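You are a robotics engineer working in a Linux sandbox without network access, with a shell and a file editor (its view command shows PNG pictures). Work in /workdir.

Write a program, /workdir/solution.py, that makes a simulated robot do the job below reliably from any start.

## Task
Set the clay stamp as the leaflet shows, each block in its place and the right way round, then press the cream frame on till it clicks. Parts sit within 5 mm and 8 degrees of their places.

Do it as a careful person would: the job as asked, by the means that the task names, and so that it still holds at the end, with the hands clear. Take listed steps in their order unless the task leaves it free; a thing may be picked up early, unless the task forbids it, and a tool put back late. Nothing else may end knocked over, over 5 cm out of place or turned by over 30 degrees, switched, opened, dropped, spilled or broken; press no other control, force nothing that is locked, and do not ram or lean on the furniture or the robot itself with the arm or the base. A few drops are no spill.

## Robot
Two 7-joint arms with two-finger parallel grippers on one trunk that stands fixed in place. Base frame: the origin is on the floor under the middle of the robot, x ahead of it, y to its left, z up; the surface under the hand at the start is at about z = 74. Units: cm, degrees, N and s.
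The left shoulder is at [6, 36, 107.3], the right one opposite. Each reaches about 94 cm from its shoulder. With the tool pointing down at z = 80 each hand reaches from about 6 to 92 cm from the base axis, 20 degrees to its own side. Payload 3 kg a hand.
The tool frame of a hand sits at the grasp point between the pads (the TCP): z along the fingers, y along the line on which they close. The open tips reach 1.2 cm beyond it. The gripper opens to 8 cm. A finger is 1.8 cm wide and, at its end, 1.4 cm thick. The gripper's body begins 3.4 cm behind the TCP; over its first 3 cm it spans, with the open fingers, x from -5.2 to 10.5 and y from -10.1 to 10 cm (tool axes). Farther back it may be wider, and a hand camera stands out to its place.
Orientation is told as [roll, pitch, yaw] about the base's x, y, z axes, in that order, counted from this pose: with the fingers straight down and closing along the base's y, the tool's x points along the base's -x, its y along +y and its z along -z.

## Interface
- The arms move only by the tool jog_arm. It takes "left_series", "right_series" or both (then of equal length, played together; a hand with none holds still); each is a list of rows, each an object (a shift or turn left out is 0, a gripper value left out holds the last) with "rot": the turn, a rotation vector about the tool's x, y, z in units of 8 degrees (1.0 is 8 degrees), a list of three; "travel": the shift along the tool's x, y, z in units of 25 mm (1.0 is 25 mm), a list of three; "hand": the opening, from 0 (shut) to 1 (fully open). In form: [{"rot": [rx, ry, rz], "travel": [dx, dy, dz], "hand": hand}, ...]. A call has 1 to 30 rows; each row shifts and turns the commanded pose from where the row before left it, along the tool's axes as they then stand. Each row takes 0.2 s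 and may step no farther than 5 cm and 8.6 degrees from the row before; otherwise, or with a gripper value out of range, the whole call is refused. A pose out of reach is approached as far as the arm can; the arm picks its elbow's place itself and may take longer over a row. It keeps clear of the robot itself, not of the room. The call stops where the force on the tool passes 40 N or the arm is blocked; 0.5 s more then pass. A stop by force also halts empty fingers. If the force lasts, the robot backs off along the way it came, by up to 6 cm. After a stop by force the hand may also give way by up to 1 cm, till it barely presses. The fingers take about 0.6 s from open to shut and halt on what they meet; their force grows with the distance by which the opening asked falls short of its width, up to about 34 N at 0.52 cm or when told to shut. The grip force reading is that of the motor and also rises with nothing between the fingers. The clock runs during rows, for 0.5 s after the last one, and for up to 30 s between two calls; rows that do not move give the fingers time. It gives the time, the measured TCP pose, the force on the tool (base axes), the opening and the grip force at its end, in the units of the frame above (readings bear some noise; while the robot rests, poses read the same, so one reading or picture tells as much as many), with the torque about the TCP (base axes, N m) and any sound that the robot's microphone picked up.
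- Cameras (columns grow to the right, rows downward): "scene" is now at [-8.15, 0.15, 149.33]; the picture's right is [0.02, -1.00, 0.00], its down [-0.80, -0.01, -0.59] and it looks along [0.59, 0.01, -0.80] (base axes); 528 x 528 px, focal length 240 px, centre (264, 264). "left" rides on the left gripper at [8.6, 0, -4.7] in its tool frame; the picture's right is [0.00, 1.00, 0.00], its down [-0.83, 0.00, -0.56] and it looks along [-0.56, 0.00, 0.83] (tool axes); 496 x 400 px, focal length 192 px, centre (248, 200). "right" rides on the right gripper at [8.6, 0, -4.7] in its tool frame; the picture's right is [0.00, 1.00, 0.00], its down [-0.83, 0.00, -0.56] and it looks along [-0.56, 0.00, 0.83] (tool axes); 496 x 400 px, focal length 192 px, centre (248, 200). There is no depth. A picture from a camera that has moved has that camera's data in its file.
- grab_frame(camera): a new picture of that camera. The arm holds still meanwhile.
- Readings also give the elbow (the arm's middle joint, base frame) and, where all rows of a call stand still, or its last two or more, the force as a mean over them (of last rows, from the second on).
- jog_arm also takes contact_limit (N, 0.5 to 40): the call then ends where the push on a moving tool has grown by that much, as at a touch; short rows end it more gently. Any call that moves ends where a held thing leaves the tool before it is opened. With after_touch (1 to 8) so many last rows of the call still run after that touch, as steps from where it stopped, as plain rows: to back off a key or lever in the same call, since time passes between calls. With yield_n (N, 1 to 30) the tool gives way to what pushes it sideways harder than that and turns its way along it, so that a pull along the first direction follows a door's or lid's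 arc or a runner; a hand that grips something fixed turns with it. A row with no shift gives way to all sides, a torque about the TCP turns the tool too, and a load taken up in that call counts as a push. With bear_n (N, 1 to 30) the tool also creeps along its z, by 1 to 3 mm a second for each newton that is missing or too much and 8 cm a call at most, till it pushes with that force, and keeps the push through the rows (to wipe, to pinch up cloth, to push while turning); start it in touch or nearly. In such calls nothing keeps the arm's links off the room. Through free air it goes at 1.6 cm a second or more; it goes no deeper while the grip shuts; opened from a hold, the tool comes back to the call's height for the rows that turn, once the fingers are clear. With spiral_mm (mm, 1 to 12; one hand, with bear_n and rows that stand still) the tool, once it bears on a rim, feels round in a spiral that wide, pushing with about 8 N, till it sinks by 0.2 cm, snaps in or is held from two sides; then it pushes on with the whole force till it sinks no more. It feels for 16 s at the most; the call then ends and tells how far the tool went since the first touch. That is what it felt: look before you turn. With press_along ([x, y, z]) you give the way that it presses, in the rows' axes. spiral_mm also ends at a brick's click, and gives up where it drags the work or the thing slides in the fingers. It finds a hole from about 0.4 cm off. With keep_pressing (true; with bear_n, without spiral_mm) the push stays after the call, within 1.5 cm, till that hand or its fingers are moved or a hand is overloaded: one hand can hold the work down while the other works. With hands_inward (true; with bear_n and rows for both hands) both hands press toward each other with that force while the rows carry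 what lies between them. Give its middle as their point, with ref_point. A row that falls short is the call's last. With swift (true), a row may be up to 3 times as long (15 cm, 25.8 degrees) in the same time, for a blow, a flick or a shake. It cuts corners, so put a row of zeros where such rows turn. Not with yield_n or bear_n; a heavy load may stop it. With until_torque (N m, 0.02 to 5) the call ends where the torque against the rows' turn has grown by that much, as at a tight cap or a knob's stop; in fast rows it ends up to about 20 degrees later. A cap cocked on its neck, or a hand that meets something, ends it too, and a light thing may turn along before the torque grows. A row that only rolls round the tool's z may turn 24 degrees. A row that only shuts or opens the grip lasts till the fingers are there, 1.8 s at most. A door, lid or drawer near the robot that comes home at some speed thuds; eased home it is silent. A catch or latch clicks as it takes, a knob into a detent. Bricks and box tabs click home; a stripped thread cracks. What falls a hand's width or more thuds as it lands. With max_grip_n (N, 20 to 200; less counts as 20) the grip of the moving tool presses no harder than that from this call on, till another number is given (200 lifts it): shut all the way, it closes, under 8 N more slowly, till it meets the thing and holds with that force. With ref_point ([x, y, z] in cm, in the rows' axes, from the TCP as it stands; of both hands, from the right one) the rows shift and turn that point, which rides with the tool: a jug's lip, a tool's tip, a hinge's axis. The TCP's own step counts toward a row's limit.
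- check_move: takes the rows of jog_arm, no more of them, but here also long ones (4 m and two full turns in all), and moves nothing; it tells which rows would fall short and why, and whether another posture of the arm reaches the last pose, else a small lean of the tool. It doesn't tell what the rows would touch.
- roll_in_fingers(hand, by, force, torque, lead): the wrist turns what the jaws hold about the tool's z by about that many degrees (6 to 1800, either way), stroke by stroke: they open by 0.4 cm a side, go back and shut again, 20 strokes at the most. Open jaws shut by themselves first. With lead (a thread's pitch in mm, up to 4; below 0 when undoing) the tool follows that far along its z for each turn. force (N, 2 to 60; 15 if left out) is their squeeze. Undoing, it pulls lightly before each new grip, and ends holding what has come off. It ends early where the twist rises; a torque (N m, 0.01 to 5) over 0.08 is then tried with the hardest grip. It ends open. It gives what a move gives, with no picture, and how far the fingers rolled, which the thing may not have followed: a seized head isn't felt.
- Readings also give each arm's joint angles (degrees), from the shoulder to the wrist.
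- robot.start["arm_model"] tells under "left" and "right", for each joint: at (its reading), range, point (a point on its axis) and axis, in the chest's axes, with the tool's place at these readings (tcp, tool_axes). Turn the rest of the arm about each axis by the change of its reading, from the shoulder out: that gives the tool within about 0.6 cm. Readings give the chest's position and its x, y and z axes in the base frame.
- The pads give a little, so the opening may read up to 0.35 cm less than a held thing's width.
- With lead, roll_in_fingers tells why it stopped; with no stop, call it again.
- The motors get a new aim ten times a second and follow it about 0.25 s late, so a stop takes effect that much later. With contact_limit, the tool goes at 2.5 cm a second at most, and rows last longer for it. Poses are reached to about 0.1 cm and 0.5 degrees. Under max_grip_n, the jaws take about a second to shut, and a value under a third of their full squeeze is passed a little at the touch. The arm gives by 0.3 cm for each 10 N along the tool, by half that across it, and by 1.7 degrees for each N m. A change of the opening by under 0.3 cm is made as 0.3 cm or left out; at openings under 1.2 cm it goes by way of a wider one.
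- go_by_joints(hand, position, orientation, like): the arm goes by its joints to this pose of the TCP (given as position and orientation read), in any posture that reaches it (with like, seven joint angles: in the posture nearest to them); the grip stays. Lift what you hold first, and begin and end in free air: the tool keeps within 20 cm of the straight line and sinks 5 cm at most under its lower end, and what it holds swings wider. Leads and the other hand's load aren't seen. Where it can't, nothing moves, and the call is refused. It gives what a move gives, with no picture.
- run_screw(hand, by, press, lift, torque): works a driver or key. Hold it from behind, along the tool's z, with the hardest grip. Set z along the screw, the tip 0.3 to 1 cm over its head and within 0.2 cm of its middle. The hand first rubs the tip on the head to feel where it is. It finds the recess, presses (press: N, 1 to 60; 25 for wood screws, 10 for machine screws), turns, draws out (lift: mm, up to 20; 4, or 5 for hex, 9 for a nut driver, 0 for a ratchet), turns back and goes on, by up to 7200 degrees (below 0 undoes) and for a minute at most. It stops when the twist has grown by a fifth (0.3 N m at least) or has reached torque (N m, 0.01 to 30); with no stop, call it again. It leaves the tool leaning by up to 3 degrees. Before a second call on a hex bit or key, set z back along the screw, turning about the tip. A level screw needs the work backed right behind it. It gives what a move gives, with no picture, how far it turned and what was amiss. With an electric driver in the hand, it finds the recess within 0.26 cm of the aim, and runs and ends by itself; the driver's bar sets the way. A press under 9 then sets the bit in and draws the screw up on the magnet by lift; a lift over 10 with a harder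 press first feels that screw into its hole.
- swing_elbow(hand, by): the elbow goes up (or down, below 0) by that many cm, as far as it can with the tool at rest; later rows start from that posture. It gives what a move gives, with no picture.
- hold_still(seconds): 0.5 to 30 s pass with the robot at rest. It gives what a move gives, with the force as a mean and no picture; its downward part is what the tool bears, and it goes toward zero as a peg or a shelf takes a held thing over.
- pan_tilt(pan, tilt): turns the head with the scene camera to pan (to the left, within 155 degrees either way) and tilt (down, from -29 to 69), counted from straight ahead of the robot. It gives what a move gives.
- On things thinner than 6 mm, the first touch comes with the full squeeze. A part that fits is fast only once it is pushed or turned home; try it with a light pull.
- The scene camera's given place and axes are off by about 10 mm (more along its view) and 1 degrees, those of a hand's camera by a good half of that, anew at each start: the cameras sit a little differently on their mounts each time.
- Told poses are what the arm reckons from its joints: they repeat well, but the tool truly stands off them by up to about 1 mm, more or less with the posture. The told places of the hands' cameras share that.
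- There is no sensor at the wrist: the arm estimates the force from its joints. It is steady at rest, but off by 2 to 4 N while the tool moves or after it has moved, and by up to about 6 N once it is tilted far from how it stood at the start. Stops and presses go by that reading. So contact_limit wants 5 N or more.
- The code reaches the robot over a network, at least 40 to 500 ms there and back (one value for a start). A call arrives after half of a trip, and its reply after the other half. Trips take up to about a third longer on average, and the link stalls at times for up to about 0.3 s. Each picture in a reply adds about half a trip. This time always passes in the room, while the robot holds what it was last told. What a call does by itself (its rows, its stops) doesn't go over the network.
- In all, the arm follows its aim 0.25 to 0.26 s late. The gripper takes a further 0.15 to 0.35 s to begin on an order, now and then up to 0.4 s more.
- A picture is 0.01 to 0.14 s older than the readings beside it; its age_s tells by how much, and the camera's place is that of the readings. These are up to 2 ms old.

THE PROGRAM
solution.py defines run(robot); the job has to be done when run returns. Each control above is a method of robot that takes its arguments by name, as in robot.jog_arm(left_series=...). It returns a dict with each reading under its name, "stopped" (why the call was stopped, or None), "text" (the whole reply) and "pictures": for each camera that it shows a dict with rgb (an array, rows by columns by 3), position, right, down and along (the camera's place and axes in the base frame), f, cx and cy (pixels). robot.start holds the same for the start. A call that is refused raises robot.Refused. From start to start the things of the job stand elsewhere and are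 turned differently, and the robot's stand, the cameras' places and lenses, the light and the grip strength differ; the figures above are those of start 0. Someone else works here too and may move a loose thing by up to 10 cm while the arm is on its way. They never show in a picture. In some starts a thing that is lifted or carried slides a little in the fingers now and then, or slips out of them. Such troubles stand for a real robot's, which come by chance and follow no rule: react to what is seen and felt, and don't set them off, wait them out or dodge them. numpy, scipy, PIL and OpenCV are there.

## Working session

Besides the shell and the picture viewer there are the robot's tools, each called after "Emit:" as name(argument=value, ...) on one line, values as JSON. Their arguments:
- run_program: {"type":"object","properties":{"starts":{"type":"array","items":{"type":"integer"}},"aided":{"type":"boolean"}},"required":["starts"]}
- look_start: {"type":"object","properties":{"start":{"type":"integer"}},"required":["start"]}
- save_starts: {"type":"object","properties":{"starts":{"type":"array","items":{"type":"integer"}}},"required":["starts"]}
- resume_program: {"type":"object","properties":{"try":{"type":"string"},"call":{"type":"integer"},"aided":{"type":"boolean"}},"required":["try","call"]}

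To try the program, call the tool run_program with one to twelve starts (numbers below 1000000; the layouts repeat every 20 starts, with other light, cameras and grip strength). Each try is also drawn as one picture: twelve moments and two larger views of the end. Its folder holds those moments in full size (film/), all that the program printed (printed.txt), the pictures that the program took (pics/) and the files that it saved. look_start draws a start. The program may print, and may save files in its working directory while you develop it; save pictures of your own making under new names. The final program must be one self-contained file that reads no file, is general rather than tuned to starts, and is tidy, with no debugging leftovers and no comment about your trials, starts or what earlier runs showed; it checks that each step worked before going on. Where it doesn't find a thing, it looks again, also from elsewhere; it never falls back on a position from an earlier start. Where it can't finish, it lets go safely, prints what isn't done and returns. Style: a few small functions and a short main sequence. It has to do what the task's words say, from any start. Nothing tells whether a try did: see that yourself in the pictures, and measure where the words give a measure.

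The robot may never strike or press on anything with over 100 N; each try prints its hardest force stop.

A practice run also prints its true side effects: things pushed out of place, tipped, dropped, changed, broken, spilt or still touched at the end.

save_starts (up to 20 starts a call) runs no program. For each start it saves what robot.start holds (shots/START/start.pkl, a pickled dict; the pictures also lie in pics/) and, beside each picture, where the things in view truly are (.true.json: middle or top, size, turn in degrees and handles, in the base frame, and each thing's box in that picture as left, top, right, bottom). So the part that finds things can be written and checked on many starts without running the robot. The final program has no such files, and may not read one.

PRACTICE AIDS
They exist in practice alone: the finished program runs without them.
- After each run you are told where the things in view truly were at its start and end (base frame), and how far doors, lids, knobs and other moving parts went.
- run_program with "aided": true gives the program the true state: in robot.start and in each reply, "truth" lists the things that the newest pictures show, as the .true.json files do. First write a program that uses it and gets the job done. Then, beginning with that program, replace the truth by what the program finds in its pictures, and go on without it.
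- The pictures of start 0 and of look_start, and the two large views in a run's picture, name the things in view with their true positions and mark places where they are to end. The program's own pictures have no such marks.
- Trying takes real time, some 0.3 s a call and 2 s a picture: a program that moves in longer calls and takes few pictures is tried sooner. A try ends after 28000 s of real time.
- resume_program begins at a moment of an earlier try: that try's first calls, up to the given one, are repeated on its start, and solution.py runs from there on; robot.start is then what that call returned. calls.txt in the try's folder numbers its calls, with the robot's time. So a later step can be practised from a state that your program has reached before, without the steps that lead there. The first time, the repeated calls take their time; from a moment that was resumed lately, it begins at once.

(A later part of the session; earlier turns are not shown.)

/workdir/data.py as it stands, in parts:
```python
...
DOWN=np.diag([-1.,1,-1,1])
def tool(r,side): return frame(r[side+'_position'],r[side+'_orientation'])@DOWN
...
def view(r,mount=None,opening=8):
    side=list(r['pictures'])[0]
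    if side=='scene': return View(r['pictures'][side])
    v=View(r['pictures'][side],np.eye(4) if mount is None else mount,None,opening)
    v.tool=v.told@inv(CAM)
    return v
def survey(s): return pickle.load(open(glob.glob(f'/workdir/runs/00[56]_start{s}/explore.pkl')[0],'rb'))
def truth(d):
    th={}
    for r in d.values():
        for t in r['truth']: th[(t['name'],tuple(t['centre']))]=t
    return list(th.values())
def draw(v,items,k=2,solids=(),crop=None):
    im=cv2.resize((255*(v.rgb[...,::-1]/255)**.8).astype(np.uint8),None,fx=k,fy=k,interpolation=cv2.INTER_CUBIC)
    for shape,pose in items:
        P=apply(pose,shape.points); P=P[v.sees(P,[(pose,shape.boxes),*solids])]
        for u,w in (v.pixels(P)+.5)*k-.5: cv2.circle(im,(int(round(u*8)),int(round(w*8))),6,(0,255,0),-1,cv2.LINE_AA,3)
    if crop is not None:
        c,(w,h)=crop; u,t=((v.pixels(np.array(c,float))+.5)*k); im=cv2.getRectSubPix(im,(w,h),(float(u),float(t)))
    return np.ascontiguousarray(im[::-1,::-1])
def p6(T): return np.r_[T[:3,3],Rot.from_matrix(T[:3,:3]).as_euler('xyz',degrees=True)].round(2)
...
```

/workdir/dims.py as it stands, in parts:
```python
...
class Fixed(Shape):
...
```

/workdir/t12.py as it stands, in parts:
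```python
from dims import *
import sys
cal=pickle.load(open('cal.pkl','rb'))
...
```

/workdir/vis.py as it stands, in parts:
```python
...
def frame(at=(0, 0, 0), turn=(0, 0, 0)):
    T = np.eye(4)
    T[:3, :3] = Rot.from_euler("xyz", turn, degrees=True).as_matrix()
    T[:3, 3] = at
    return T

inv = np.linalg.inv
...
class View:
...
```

View /workdir/tmp/a.png

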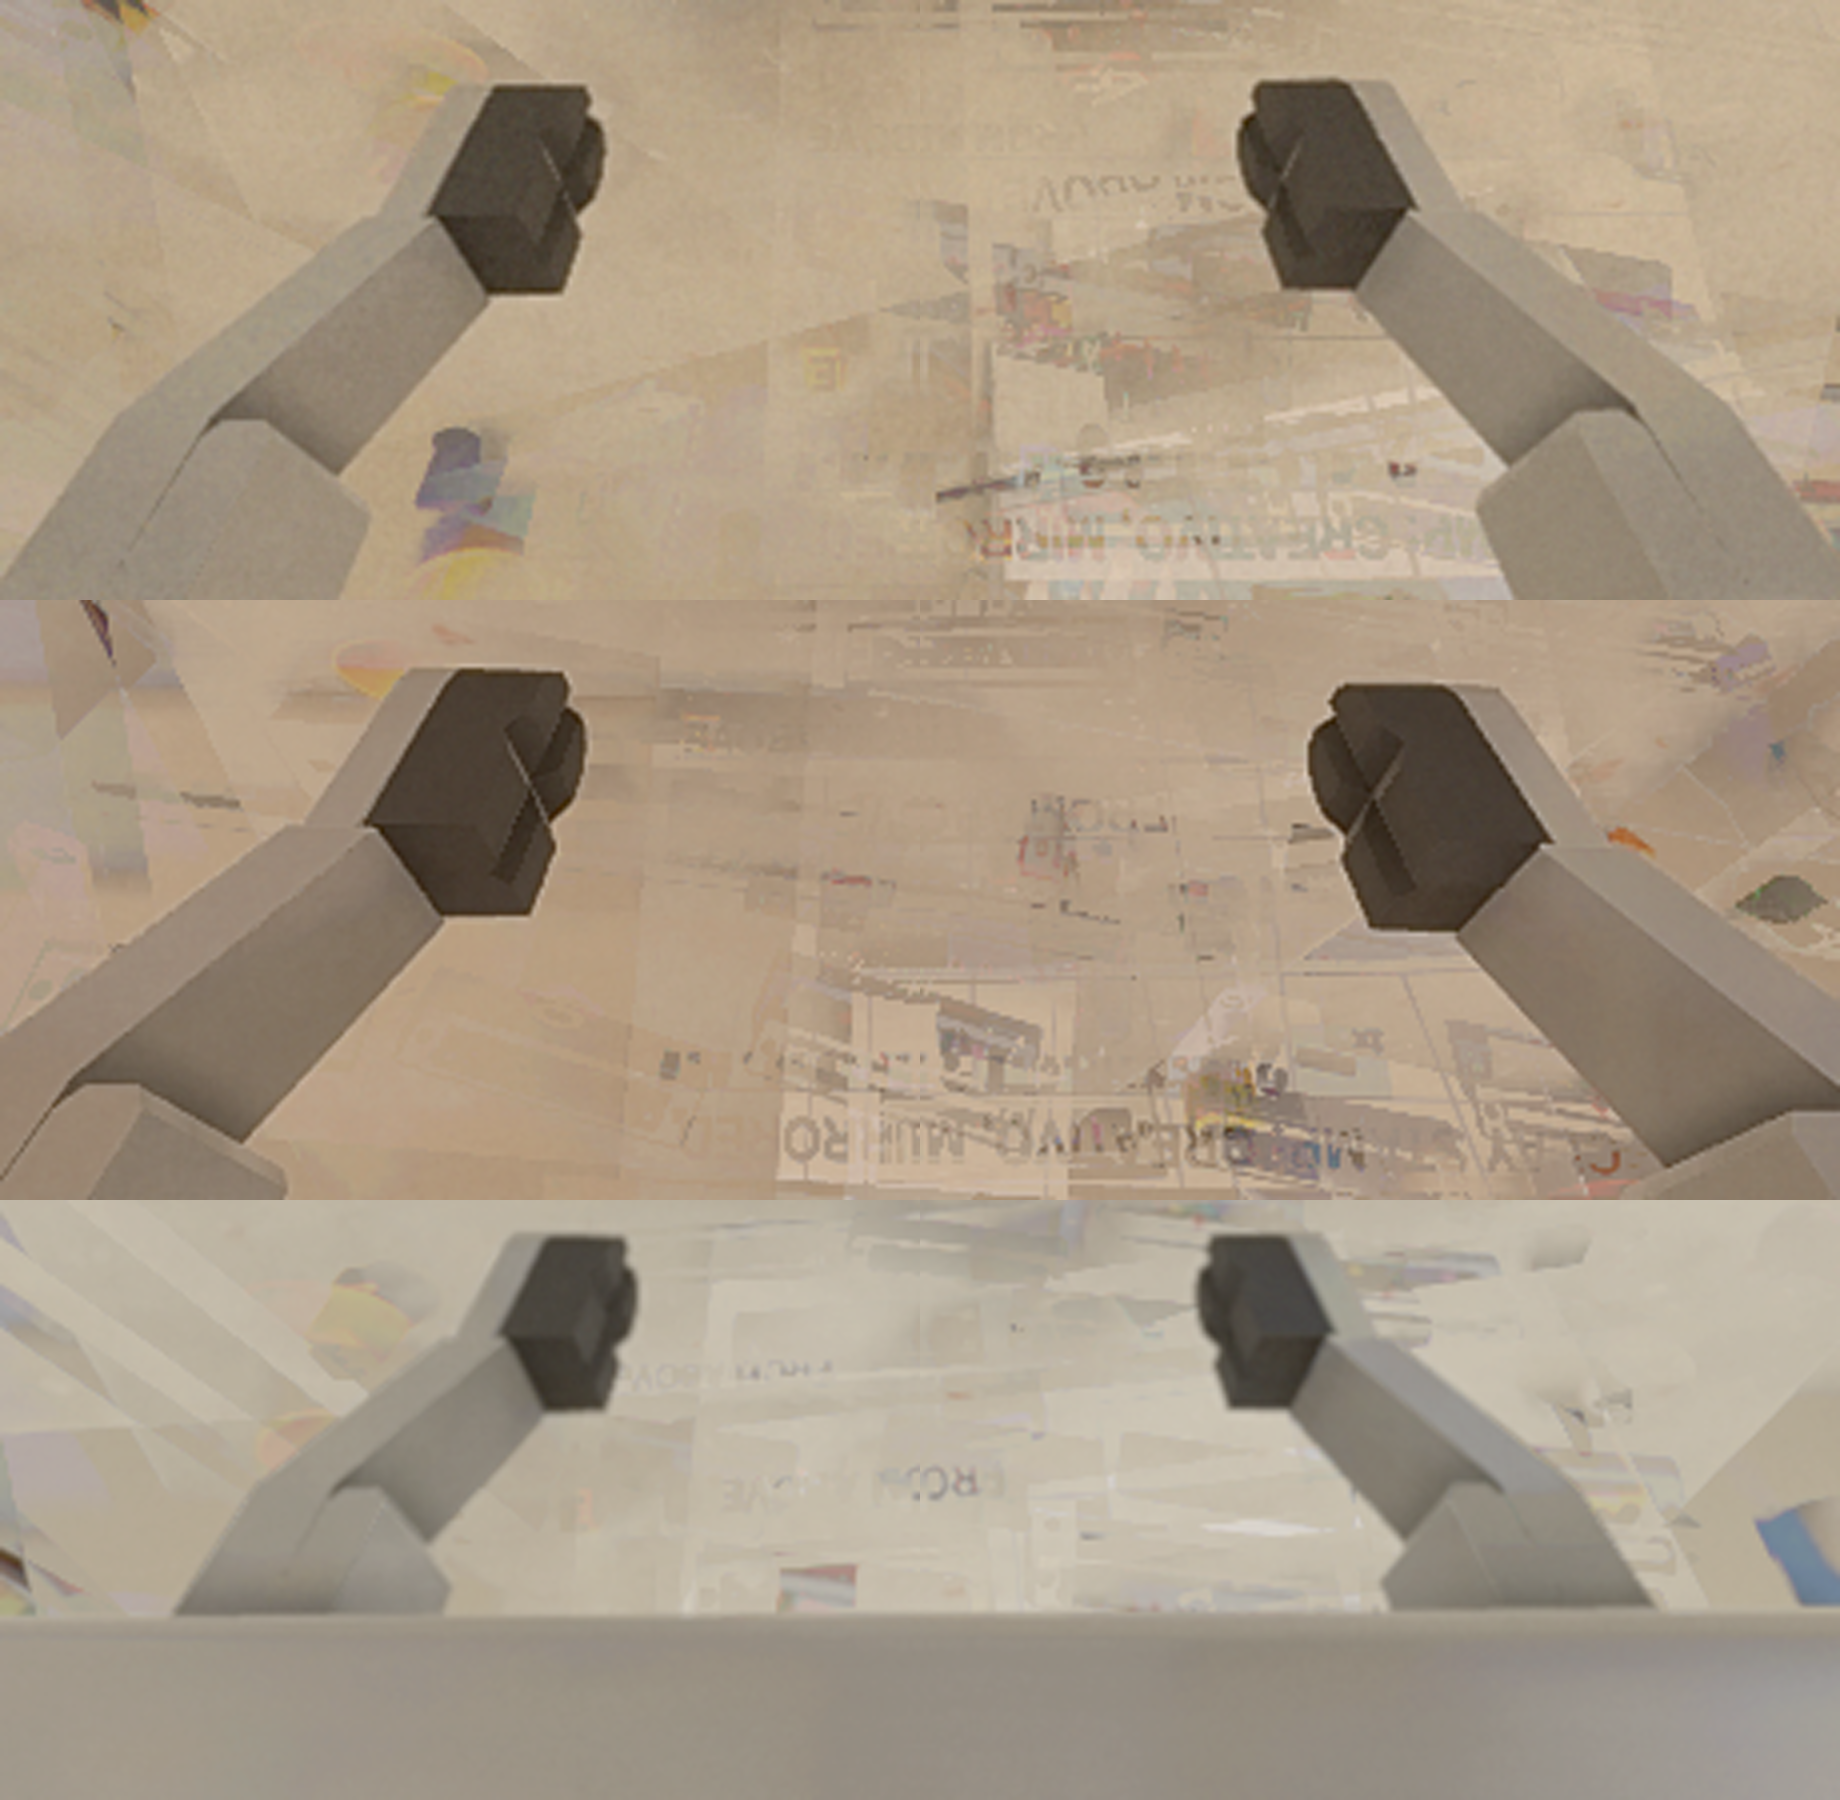

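```bash
cd /workdir && sed -i 's/^import sys/import sys,copy/' t12.py && python t12.py
```

```text
[11.583  2.97   2.05   9.048  1.541  1.986  9.086  1.566  1.198  0.919  4.     4.881  0.957 -0.469  5.578 -2.012  4.78   5.367] 1.765
[11.583  2.962  2.071  9.038  1.539  1.992  9.076  1.565  1.197  0.922  4.     4.891  0.965 -0.449  5.582 -2.009  4.787  5.38 ] 0.791
[11.585  2.959  2.071  9.037  1.538  1.987  9.071  1.562  1.198  0.923  4.     4.897  0.973 -0.44   5.587 -2.007  4.79   5.385] 0.506
[11.588  2.958  2.067  9.038  1.537  1.984  9.069  1.558  1.198  0.924  4.     4.9    0.977 -0.435  5.592 -2.004  4.793  5.388] 0.399
[11.589  2.957  2.068  9.038  1.534  1.985  9.07   1.557  1.198  0.925  4.     4.903  0.978 -0.434  5.596 -2.002  4.796  5.391] 0.381
[11.593  2.957  2.068  9.04   1.532  1.985  9.073  1.555  1.198  0.927  4.     4.908  0.978 -0.435  5.6   -2.     4.801  5.395] 0.332
[11.594  2.955  2.071  9.041  1.529  1.988  9.077  1.554  1.198  0.928  4.     4.912  0.977 -0.437  5.603 -1.999  4.806  5.399] 0.32
[11.594  2.953  2.077  9.045  1.526  1.991  9.083  1.554  1.197  0.929  4.     4.917  0.974 -0.442  5.606 -1.997  4.811  5.404] 0.31
[11.595  2.951  2.085  9.05   1.525  1.994  9.089  1.554  1.197  0.931  4.     4.922  0.971 -0.447  5.608 -1.996  4.816  5.41 ] 0.303
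[11.596  2.949  2.092  9.056  1.524  1.995  9.096  1.555  1.197  0.932  4.     4.928  0.968 -0.453  5.611 -1.994  4.822  5.416] 0.297
[-0.05  0.03 -0.04  0.03 -0.03  0.03] [0.31 0.32 0.73 0.37 0.34 0.32]
[ 0.11 -0.3  -0.43 -0.3  -0.17 -0.42] [ 0.05 -0.29 -0.41 -0.26  0.06 -0.65] [-0.11 -0.25 -0.19 -0.05 -0.51  0.3 ] [-0.22 -0.24 -0.15  0.06 -0.07  0.06]
fingers only vs joint (tool axes) [-0.   -0.    0.    0.05 -0.02 -0.01] [0.03 0.05 0.04 0.28 0.26 0.27]
```

```bash
cd /workdir
cat > t13.py <<'E'
from dims import *
cal=pickle.load(open('cal2.pkl','rb'))
def lines(p):
    hx,y0,z0,y1,z1=p
    return [[(-hx,y0,z0),(hx,y0,z0)],[(-hx,y1,z1),(hx,y1,z1)]]+[[(s*hx,y0,z0),(s*hx,y1,z1)] for s in(-1,1)]
p0=[21,-9.65,0.1,3,26.5]
def build(p): return Fixed(lines(p),[],.7,lines(p0))
ims=[]
for s in (0,5,16,8):
    d=survey(s); t=[t for t in truth(d) if 'stamp leaf' in t['name']][0]; P=frame((*t['centre'][:2],74),(0,0,t['yaw']))
    ims.append(np.hstack([draw(view(d[k],cal[s,k.split('_')[0]][1]),[(build(p0),P)],1) for k in('left_sB','left_sC','right_sB','right_sC')]))
cv2.imwrite('tmp/a.png',np.vstack(ims))
E
python t13.py
```

```text
(no output)
```

View /workdir/tmp/a.png

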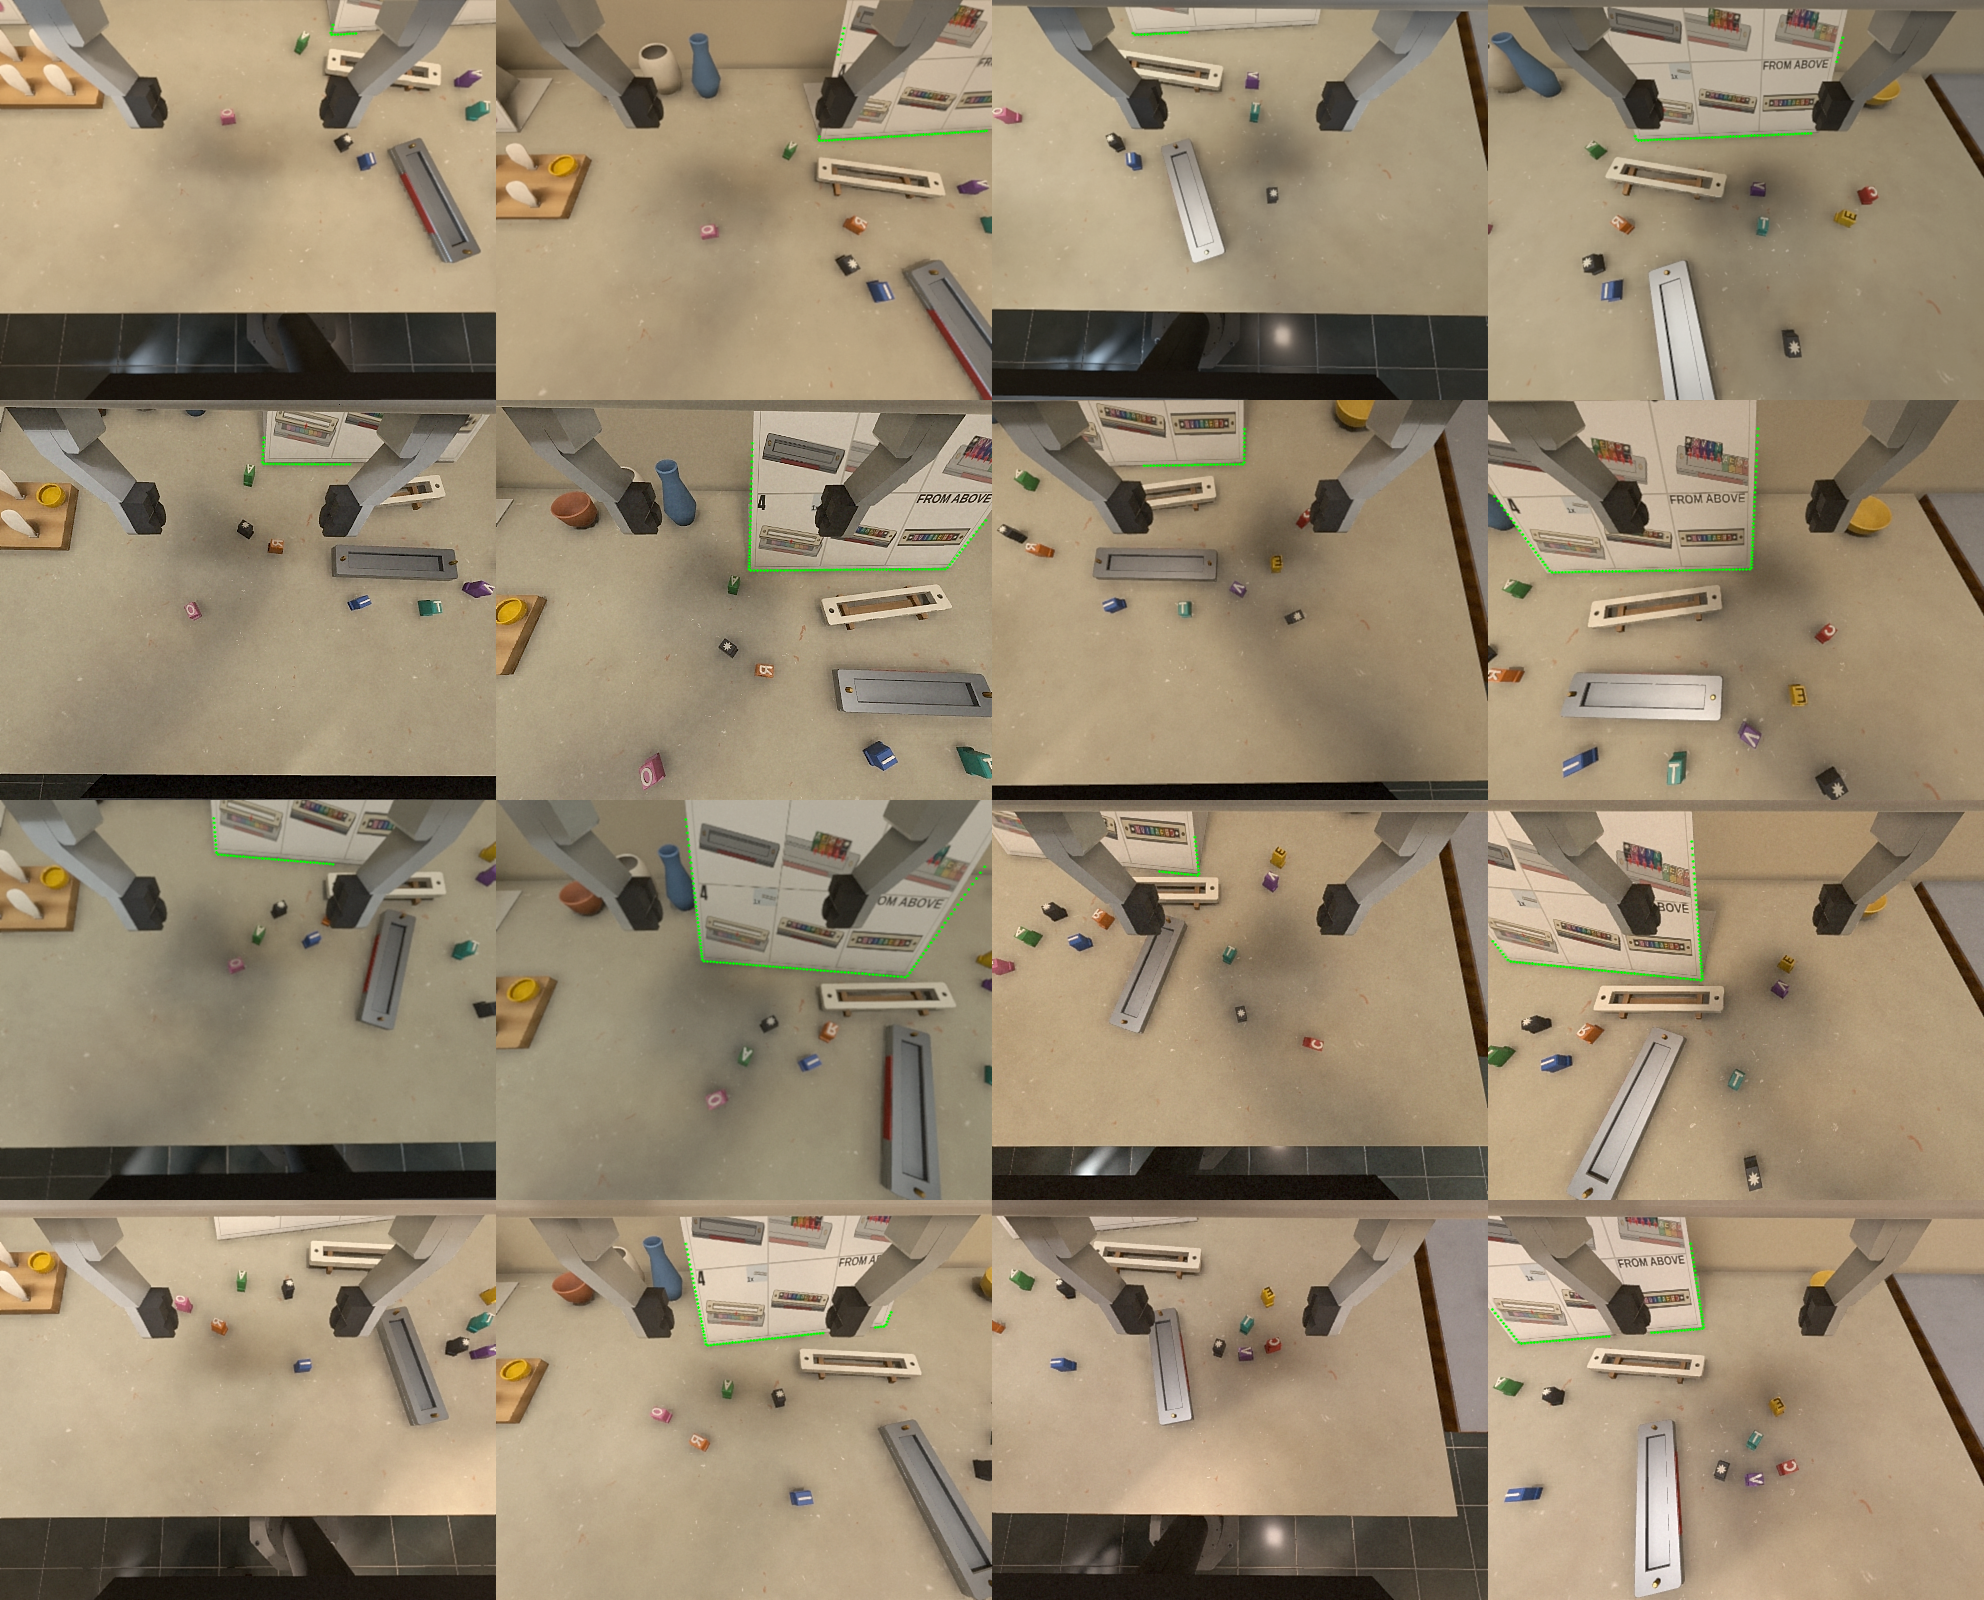

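```bash
cd /workdir && python - <<'E'
from data import *
for s in (0,7,13):
    st=pickle.load(open(f'shots/{s}/start.pkl','rb'))
    for side in('left','right'):
        p=st['pictures'][side]; print({k:v for k,v in p.items() if k!='rgb'}, st[side+'_position'],st[side+'_orientation'])
        print(p6(inv(tool(st,side))@View(p).told))
d=pickle.load(open('runs/004_start0/explore.pkl','rb')); print(list(d)); r=list(d.values())[0]; print(r['text'], r.keys())
E
cat runs/004_start0/printed.txt | cut -c1-420 | tail -22
```

```text
{'position': array([ 41.67,  20.82, 107.89]), 'right': array([-0.0003,  1.    , -0.0011]), 'down': array([0.8284, 0.0009, 0.5602]), 'along': array([ 0.5602, -0.0007, -0.8284]), 'f': 191.7, 'cx': 248.0, 'cy': 200.0, 'age_s': 0.017} [50.15, 20.79, 103.13] [0.0, 0.1, 0.0]
[  8.49   0.03  -4.75 -34.17  -0.06  89.98]
{'position': array([ 42.42, -32.63, 105.41]), 'right': array([-0.0004,  1.    , -0.0013]), 'down': array([0.8279, 0.0011, 0.561 ]), 'along': array([ 0.561 , -0.0008, -0.8279]), 'f': 191.7, 'cx': 248.0, 'cy': 200.0, 'age_s': 0.031} [51.02, -32.56, 100.73] [0.0, 0.1, 0.0]
[  8.61  -0.07  -4.66 -34.22  -0.07  89.98]
{'position': array([ 48.08,  28.11, 105.17]), 'right': array([ 0.    ,  1.    , -0.0013]), 'down': array([0.8266, 0.0007, 0.5627]), 'along': array([ 0.5627, -0.0011, -0.8266]), 'f': 191.7, 'cx': 248.0, 'cy': 200.0, 'age_s': 0.112} [56.6, 28.03, 100.39] [0.0, 0.0, 0.0]
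[  8.52   0.08  -4.78 -34.24  -0.07  90.  ]
{'position': array([ 53.35, -30.9 , 102.99]), 'right': array([ 0.001 ,  1.    , -0.0007]), 'down': array([ 0.8267, -0.0005,  0.5627]), 'along': array([ 0.5627, -0.0011, -0.8267]), 'f': 191.7, 'cx': 248.0, 'cy': 200.0, 'age_s': 0.102} [61.91, -30.84, 98.32] [0.0, 0.0, 0.0]
[  8.56  -0.06  -4.67 -34.24  -0.04  90.06]
{'position': array([ 39.91,  32.21, 111.96]), 'right': array([ 0.0006,  1.    , -0.0004]), 'down': array([ 0.827 , -0.0002,  0.5623]), 'along': array([ 0.5623, -0.0006, -0.827 ]), 'f': 191.7, 'cx': 248.0, 'cy': 200.0, 'age_s': 0.033} [48.48, 32.09, 107.22] [0.0, 0.0, 0.0]
[  8.57   0.12  -4.74 -34.21  -0.02  90.03]
{'position': array([ 43.23,  -9.83, 105.24]), 'right': array([0.002 , 1.    , 0.0008]), 'down': array([ 0.8266, -0.0021,  0.5628]), 'along': array([ 0.5628, -0.0004, -0.8266]), 'f': 191.7, 'cx': 248.0, 'cy': 200.0, 'age_s': 0.024} [51.77, -9.84, 100.54] [0.0, 0.0, 0.0]
[  8.54   0.01  -4.7  -34.25   0.05  90.11]
['pre', 'around', 'grip', 'lift', 'hover', 'low', 'in', 'slid', 'open', 'after']
taken dict_keys(['stopped', 'text', 'taken', 'pictures'])
right_opening: 2.34
right_grip_force: 33.5
right_joint angles: [0.9, 21.6, 21.6, 148.0, -32.8, 14.3, -145.3]
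right_elbow: [24.72, -32.7, 133.9]
right joints allow a turn about the tool's z of: [340.0, -90.0]
chest position: [-0.01, 0.0, 107.31]
chest axes: [[1.0, 0.0, 0.0], [0.0, 1.0, 0.0], [0.0, 0.0, 1.0]]
head pan, tilt: [1.0, 53.6]
stopped in row 9 (right hand): the force on the tool changed by as much as was asked; the commanded pose now lies on the row's line, as far along as the tool got
hold [42.93, -15.34, 77.53] [-0.1, -0.3, -161.4] [0.2, 2.0, 1.9] [-0.25, 0.05, 0.17] 2.34 34.0 None 27.9 None
up [42.91, -15.34, 77.79] [-0.1, -0.3, -161.4] [0.7, 2.0, -0.1] [-0.28, 0.08, 0.13] 2.34 34.6 None 28.7 None
slide [42.83, -15.44, 77.78] [-0.1, -0.3, -161.4] [0.7, 2.2, 0.3] [-0.31, 0.07, 0.12] 2.34 34.1 None 29.8 None
slide [42.75, -15.43, 77.77] [-0.1, -0.3, -161.4] [1.0, 1.8, -0.3] [-0.26, 0.13, 0.11] 2.34 34.2 None 31.0 None
slide [42.64, -15.44, 77.78] [-0.1, -0.3, -161.4] [1.2, 2.1, -0.1] [-0.26, 0.15, 0.06] 2.34 33.9 None 32.1 None
slide [42.53, -15.46, 77.78] [0.0, -0.3, -161.4] [1.1, 1.2, -0.4] [-0.24, 0.08, 0.06] 2.34 34.1 None 33.3 None
slide [42.45, -15.58, 77.77] [-0.1, -0.3, -161.4] [0.8, 2.2, -0.8] [-0.24, 0.06, 0.07] 2.34 34.5 None 34.4 None
slide [42.42, -15.57, 77.78] [-0.1, -0.2, -161.4] [3.7, 2.4, -1.0] [-0.26, 0.07, 0.1] 2.34 33.8 None 35.6 None
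slide [42.4, -15.55, 77.8] [-0.1, 0.0, -161.3] [6.1, 2.6, -1.3] [-0.18, 0.01, 0.14] 2.34 33.9 None 36.7 None
slide [42.41, -15.52, 77.83] [-0.2, 0.0, -161.3] [6.4, 4.3, -1.7] [-0.16, 0.0, 0.15] 2.34 33.8 None 37.9 None
slide [42.4, -15.52, 77.85] [0.1, 0.1, -161.2] [8.1, 5.3, -1.4] [-0.18, -0.1, 0.12] 2.34 33.9 None 39.0 None
open [42.41, -15.52, 77.85] [0.1, 0.1, -161.2] [0.5, 2.2, -0.9] [-0.24, 0.06, 0.06] 3.23 0.2 None 40.7 None
right go [ 42.41 -15.52  82.85] -> [42.06, -15.69, 82.73] [-0.1, -0.4, -161.2] [1.3, 0.6, -2.3] None 41.7 []
```

```bash
cd /workdir && python - <<'E'
from data import *
d=pickle.load(open('runs/004_start0/explore.pkl','rb'))
for k,(p,o) in {'in':([42.93, -15.34, 77.53],[-0.1, -0.3, -161.4]),'slid':([42.4, -15.52, 77.85],[0.1, 0.1, -161.2]),'open':([42.41, -15.52, 77.85],[0.1, 0.1, -161.2]),'after':([42.06, -15.69, 82.73],[-0.1, -0.4, -161.2])}.items():
    print(k,p6(inv(frame(p,o)@DOWN)@View(d[k]['pictures']['right']).told))
E
cat runs/004_start0/printed.txt | cut -c1-160 | head -32
```

```text
in [  8.58   0.05  -4.71 -34.29   0.05  90.04]
slid [  8.57   0.05  -4.69 -34.3    0.02  89.99]
open [  8.57   0.04  -4.69 -34.28   0.01  89.96]
after [  8.57   0.02  -4.7  -34.25   0.03  89.99]
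left go [ 45  45 100] -> [44.99, 45.08, 99.97] [-0.2, 0.1, -0.1] [0.2, -0.1, -0.2] None 1.8 []
right go [ 50.9 -28.1  80. ] -> [50.89, -28.12, 79.91] [-0.1, 0.0, 94.3] [0.5, -2.0, 1.2] None 4.7 []
zero [50.88, -28.15, 79.94] [-0.1, 0.0, 94.1] [0.3, -1.6, 1.2] [0.16, 0.11, 0.13] 3.55 0.1 None 5.4 None
zero [50.89, -28.15, 79.94] [-0.1, 0.0, 94.1] [0.3, -1.6, 1.2] [0.17, 0.11, 0.12] 3.55 0.1 None 6.2 None
zero [50.89, -28.15, 79.94] [-0.1, 0.0, 94.1] [0.3, -1.5, 1.2] [0.16, 0.11, 0.13] 3.55 0.1 None 7.0 None
right go [ 50.9 -28.1  80. ] -> [50.91, -28.04, 80.03] [-0.1, 0.0, 94.1] [-0.4, -1.3, -0.5] None 7.7 []
right go [ 50.9 -28.1  80. ] -> [50.89, -28.14, 80.03] [-0.1, 0.0, 94.0] [-0.5, -0.2, -0.2] None 8.5 []
right go [ 50.9 -28.1  80. ] -> [50.9, -28.16, 79.91] [-0.1, 0.0, 94.1] [0.2, -0.2, -0.7] None 9.3 []
right go [ 50.9 -28.1  80. ] -> [50.93, -28.03, 80.04] [0.4, 0.0, 93.6] [-1.1, -0.1, 0.6] None 10.0 []
step [50.93, -28.04, 80.04] [0.4, 0.0, 93.6] [-1.1, -0.1, 0.6] [-0.01, -0.07, 0.07] 3.55 0.0 None 10.8 None
step [50.91, -28.16, 80.03] [0.4, 0.0, 93.6] [-0.9, 0.2, 0.0] [-0.06, 0.02, 0.1] 3.55 0.0 None 11.5 None
step [50.92, -28.16, 80.04] [0.4, 0.0, 93.6] [-1.0, 0.1, -0.1] [-0.04, 0.01, 0.1] 3.55 0.1 None 12.3 None
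step [50.93, -28.26, 80.04] [0.4, 0.0, 93.6] [-0.7, 0.8, 0.4] [-0.13, 0.04, 0.14] 3.55 0.1 None 13.0 None
right go [ 50.9 -28.1  80. ] -> [50.9, -28.1, 80.05] [-0.1, 0.0, 94.1] [-0.9, 1.3, 0.8] None 13.8 []
right go [ 50.9 -28.1  80. ] -> [50.89, -28.09, 79.94] [-0.1, 0.0, 94.1] [-1.1, 1.5, 0.9] None 14.5 []
right go [ 50.9 -28.1  76.3] -> [50.92, -28.12, 76.33] [0.2, 0.0, 94.0] [-0.8, 0.8, -0.1] None 15.4 []
right go [ 50.9 -28.1  76.3] -> [50.9, -28.12, 76.35] [0.2, 0.0, 94.0] [-0.8, 0.8, 0.2] None 16.3 []
grip [50.89, -28.12, 76.35] [-0.3, 0.0, 94.0] [-1.0, 0.9, 0.5] [0.02, -0.13, 0.03] 2.34 34.1 None 17.6 None
time_s: 17.6
left_position: [44.95, 45.04, 99.98]
left_orientation: [0.0, 0.1, 0.0]
left_force: [0.1, 1.0, -0.1]
left_mean force: [0.12, 1.0, -0.07]
left_moment: [-0.14, 0.09, 0.17]
left_opening: 8.0
left_grip_force: 0.1
left_joint angles: [-1.0, -20.5, -12.2, 151.2, -5.6, 49.1, -8.7]
left_elbow: [2.39, 37.7, 139.69]
right_position: [50.89, -28.12, 76.35]
right_orientation: [-0.3, 0.0, 94.0]
right_force: [-1.0, 0.9, 0.5]
right_mean force: [-0.9, 0.97, 0.46]
```

```bash
cd /workdir && python - <<'E'
from data import *
X=[]
for s in range(20):
    st=pickle.load(open(f'shots/{s}/start.pkl','rb'))
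    for side in('left','right'): X.append(p6(inv(tool(st,side))@View(st['pictures'][side]).told))
print(np.mean(X,0),np.std(X,0))
E
sed -i 's/^CAM=np.eye(4).*/CAM=frame((8.57,0,-4.7),(-34.25,0,90))/' data.py && python t12.py | tail -4
```

```text
[  8.556    -0.002    -4.70125 -34.2195    0.0005   89.99675] [0.0860465  0.05085273 0.11679442 0.0503463  0.05310132 0.0495675 ]
[11.595  2.949  2.089  9.051  1.522  1.997  9.094  1.554  1.197  0.929  4.     4.894  0.899 -0.512  5.568 -2.017  4.793  5.378] 0.277
[-0.05  0.03 -0.03  0.04 -0.03  0.03] [0.31 0.32 0.73 0.37 0.34 0.33]
[ 0.1  -0.3  -0.42 -0.29 -0.16 -0.42] [ 0.05 -0.29 -0.41 -0.26  0.06 -0.65] [-0.11 -0.25 -0.18 -0.03 -0.5   0.29] [-0.22 -0.24 -0.15  0.06 -0.07  0.06]
fingers only vs joint (tool axes) [ 0.   -0.    0.01  0.05  0.06 -0.01] [0.03 0.04 0.03 0.29 0.24 0.28]
```

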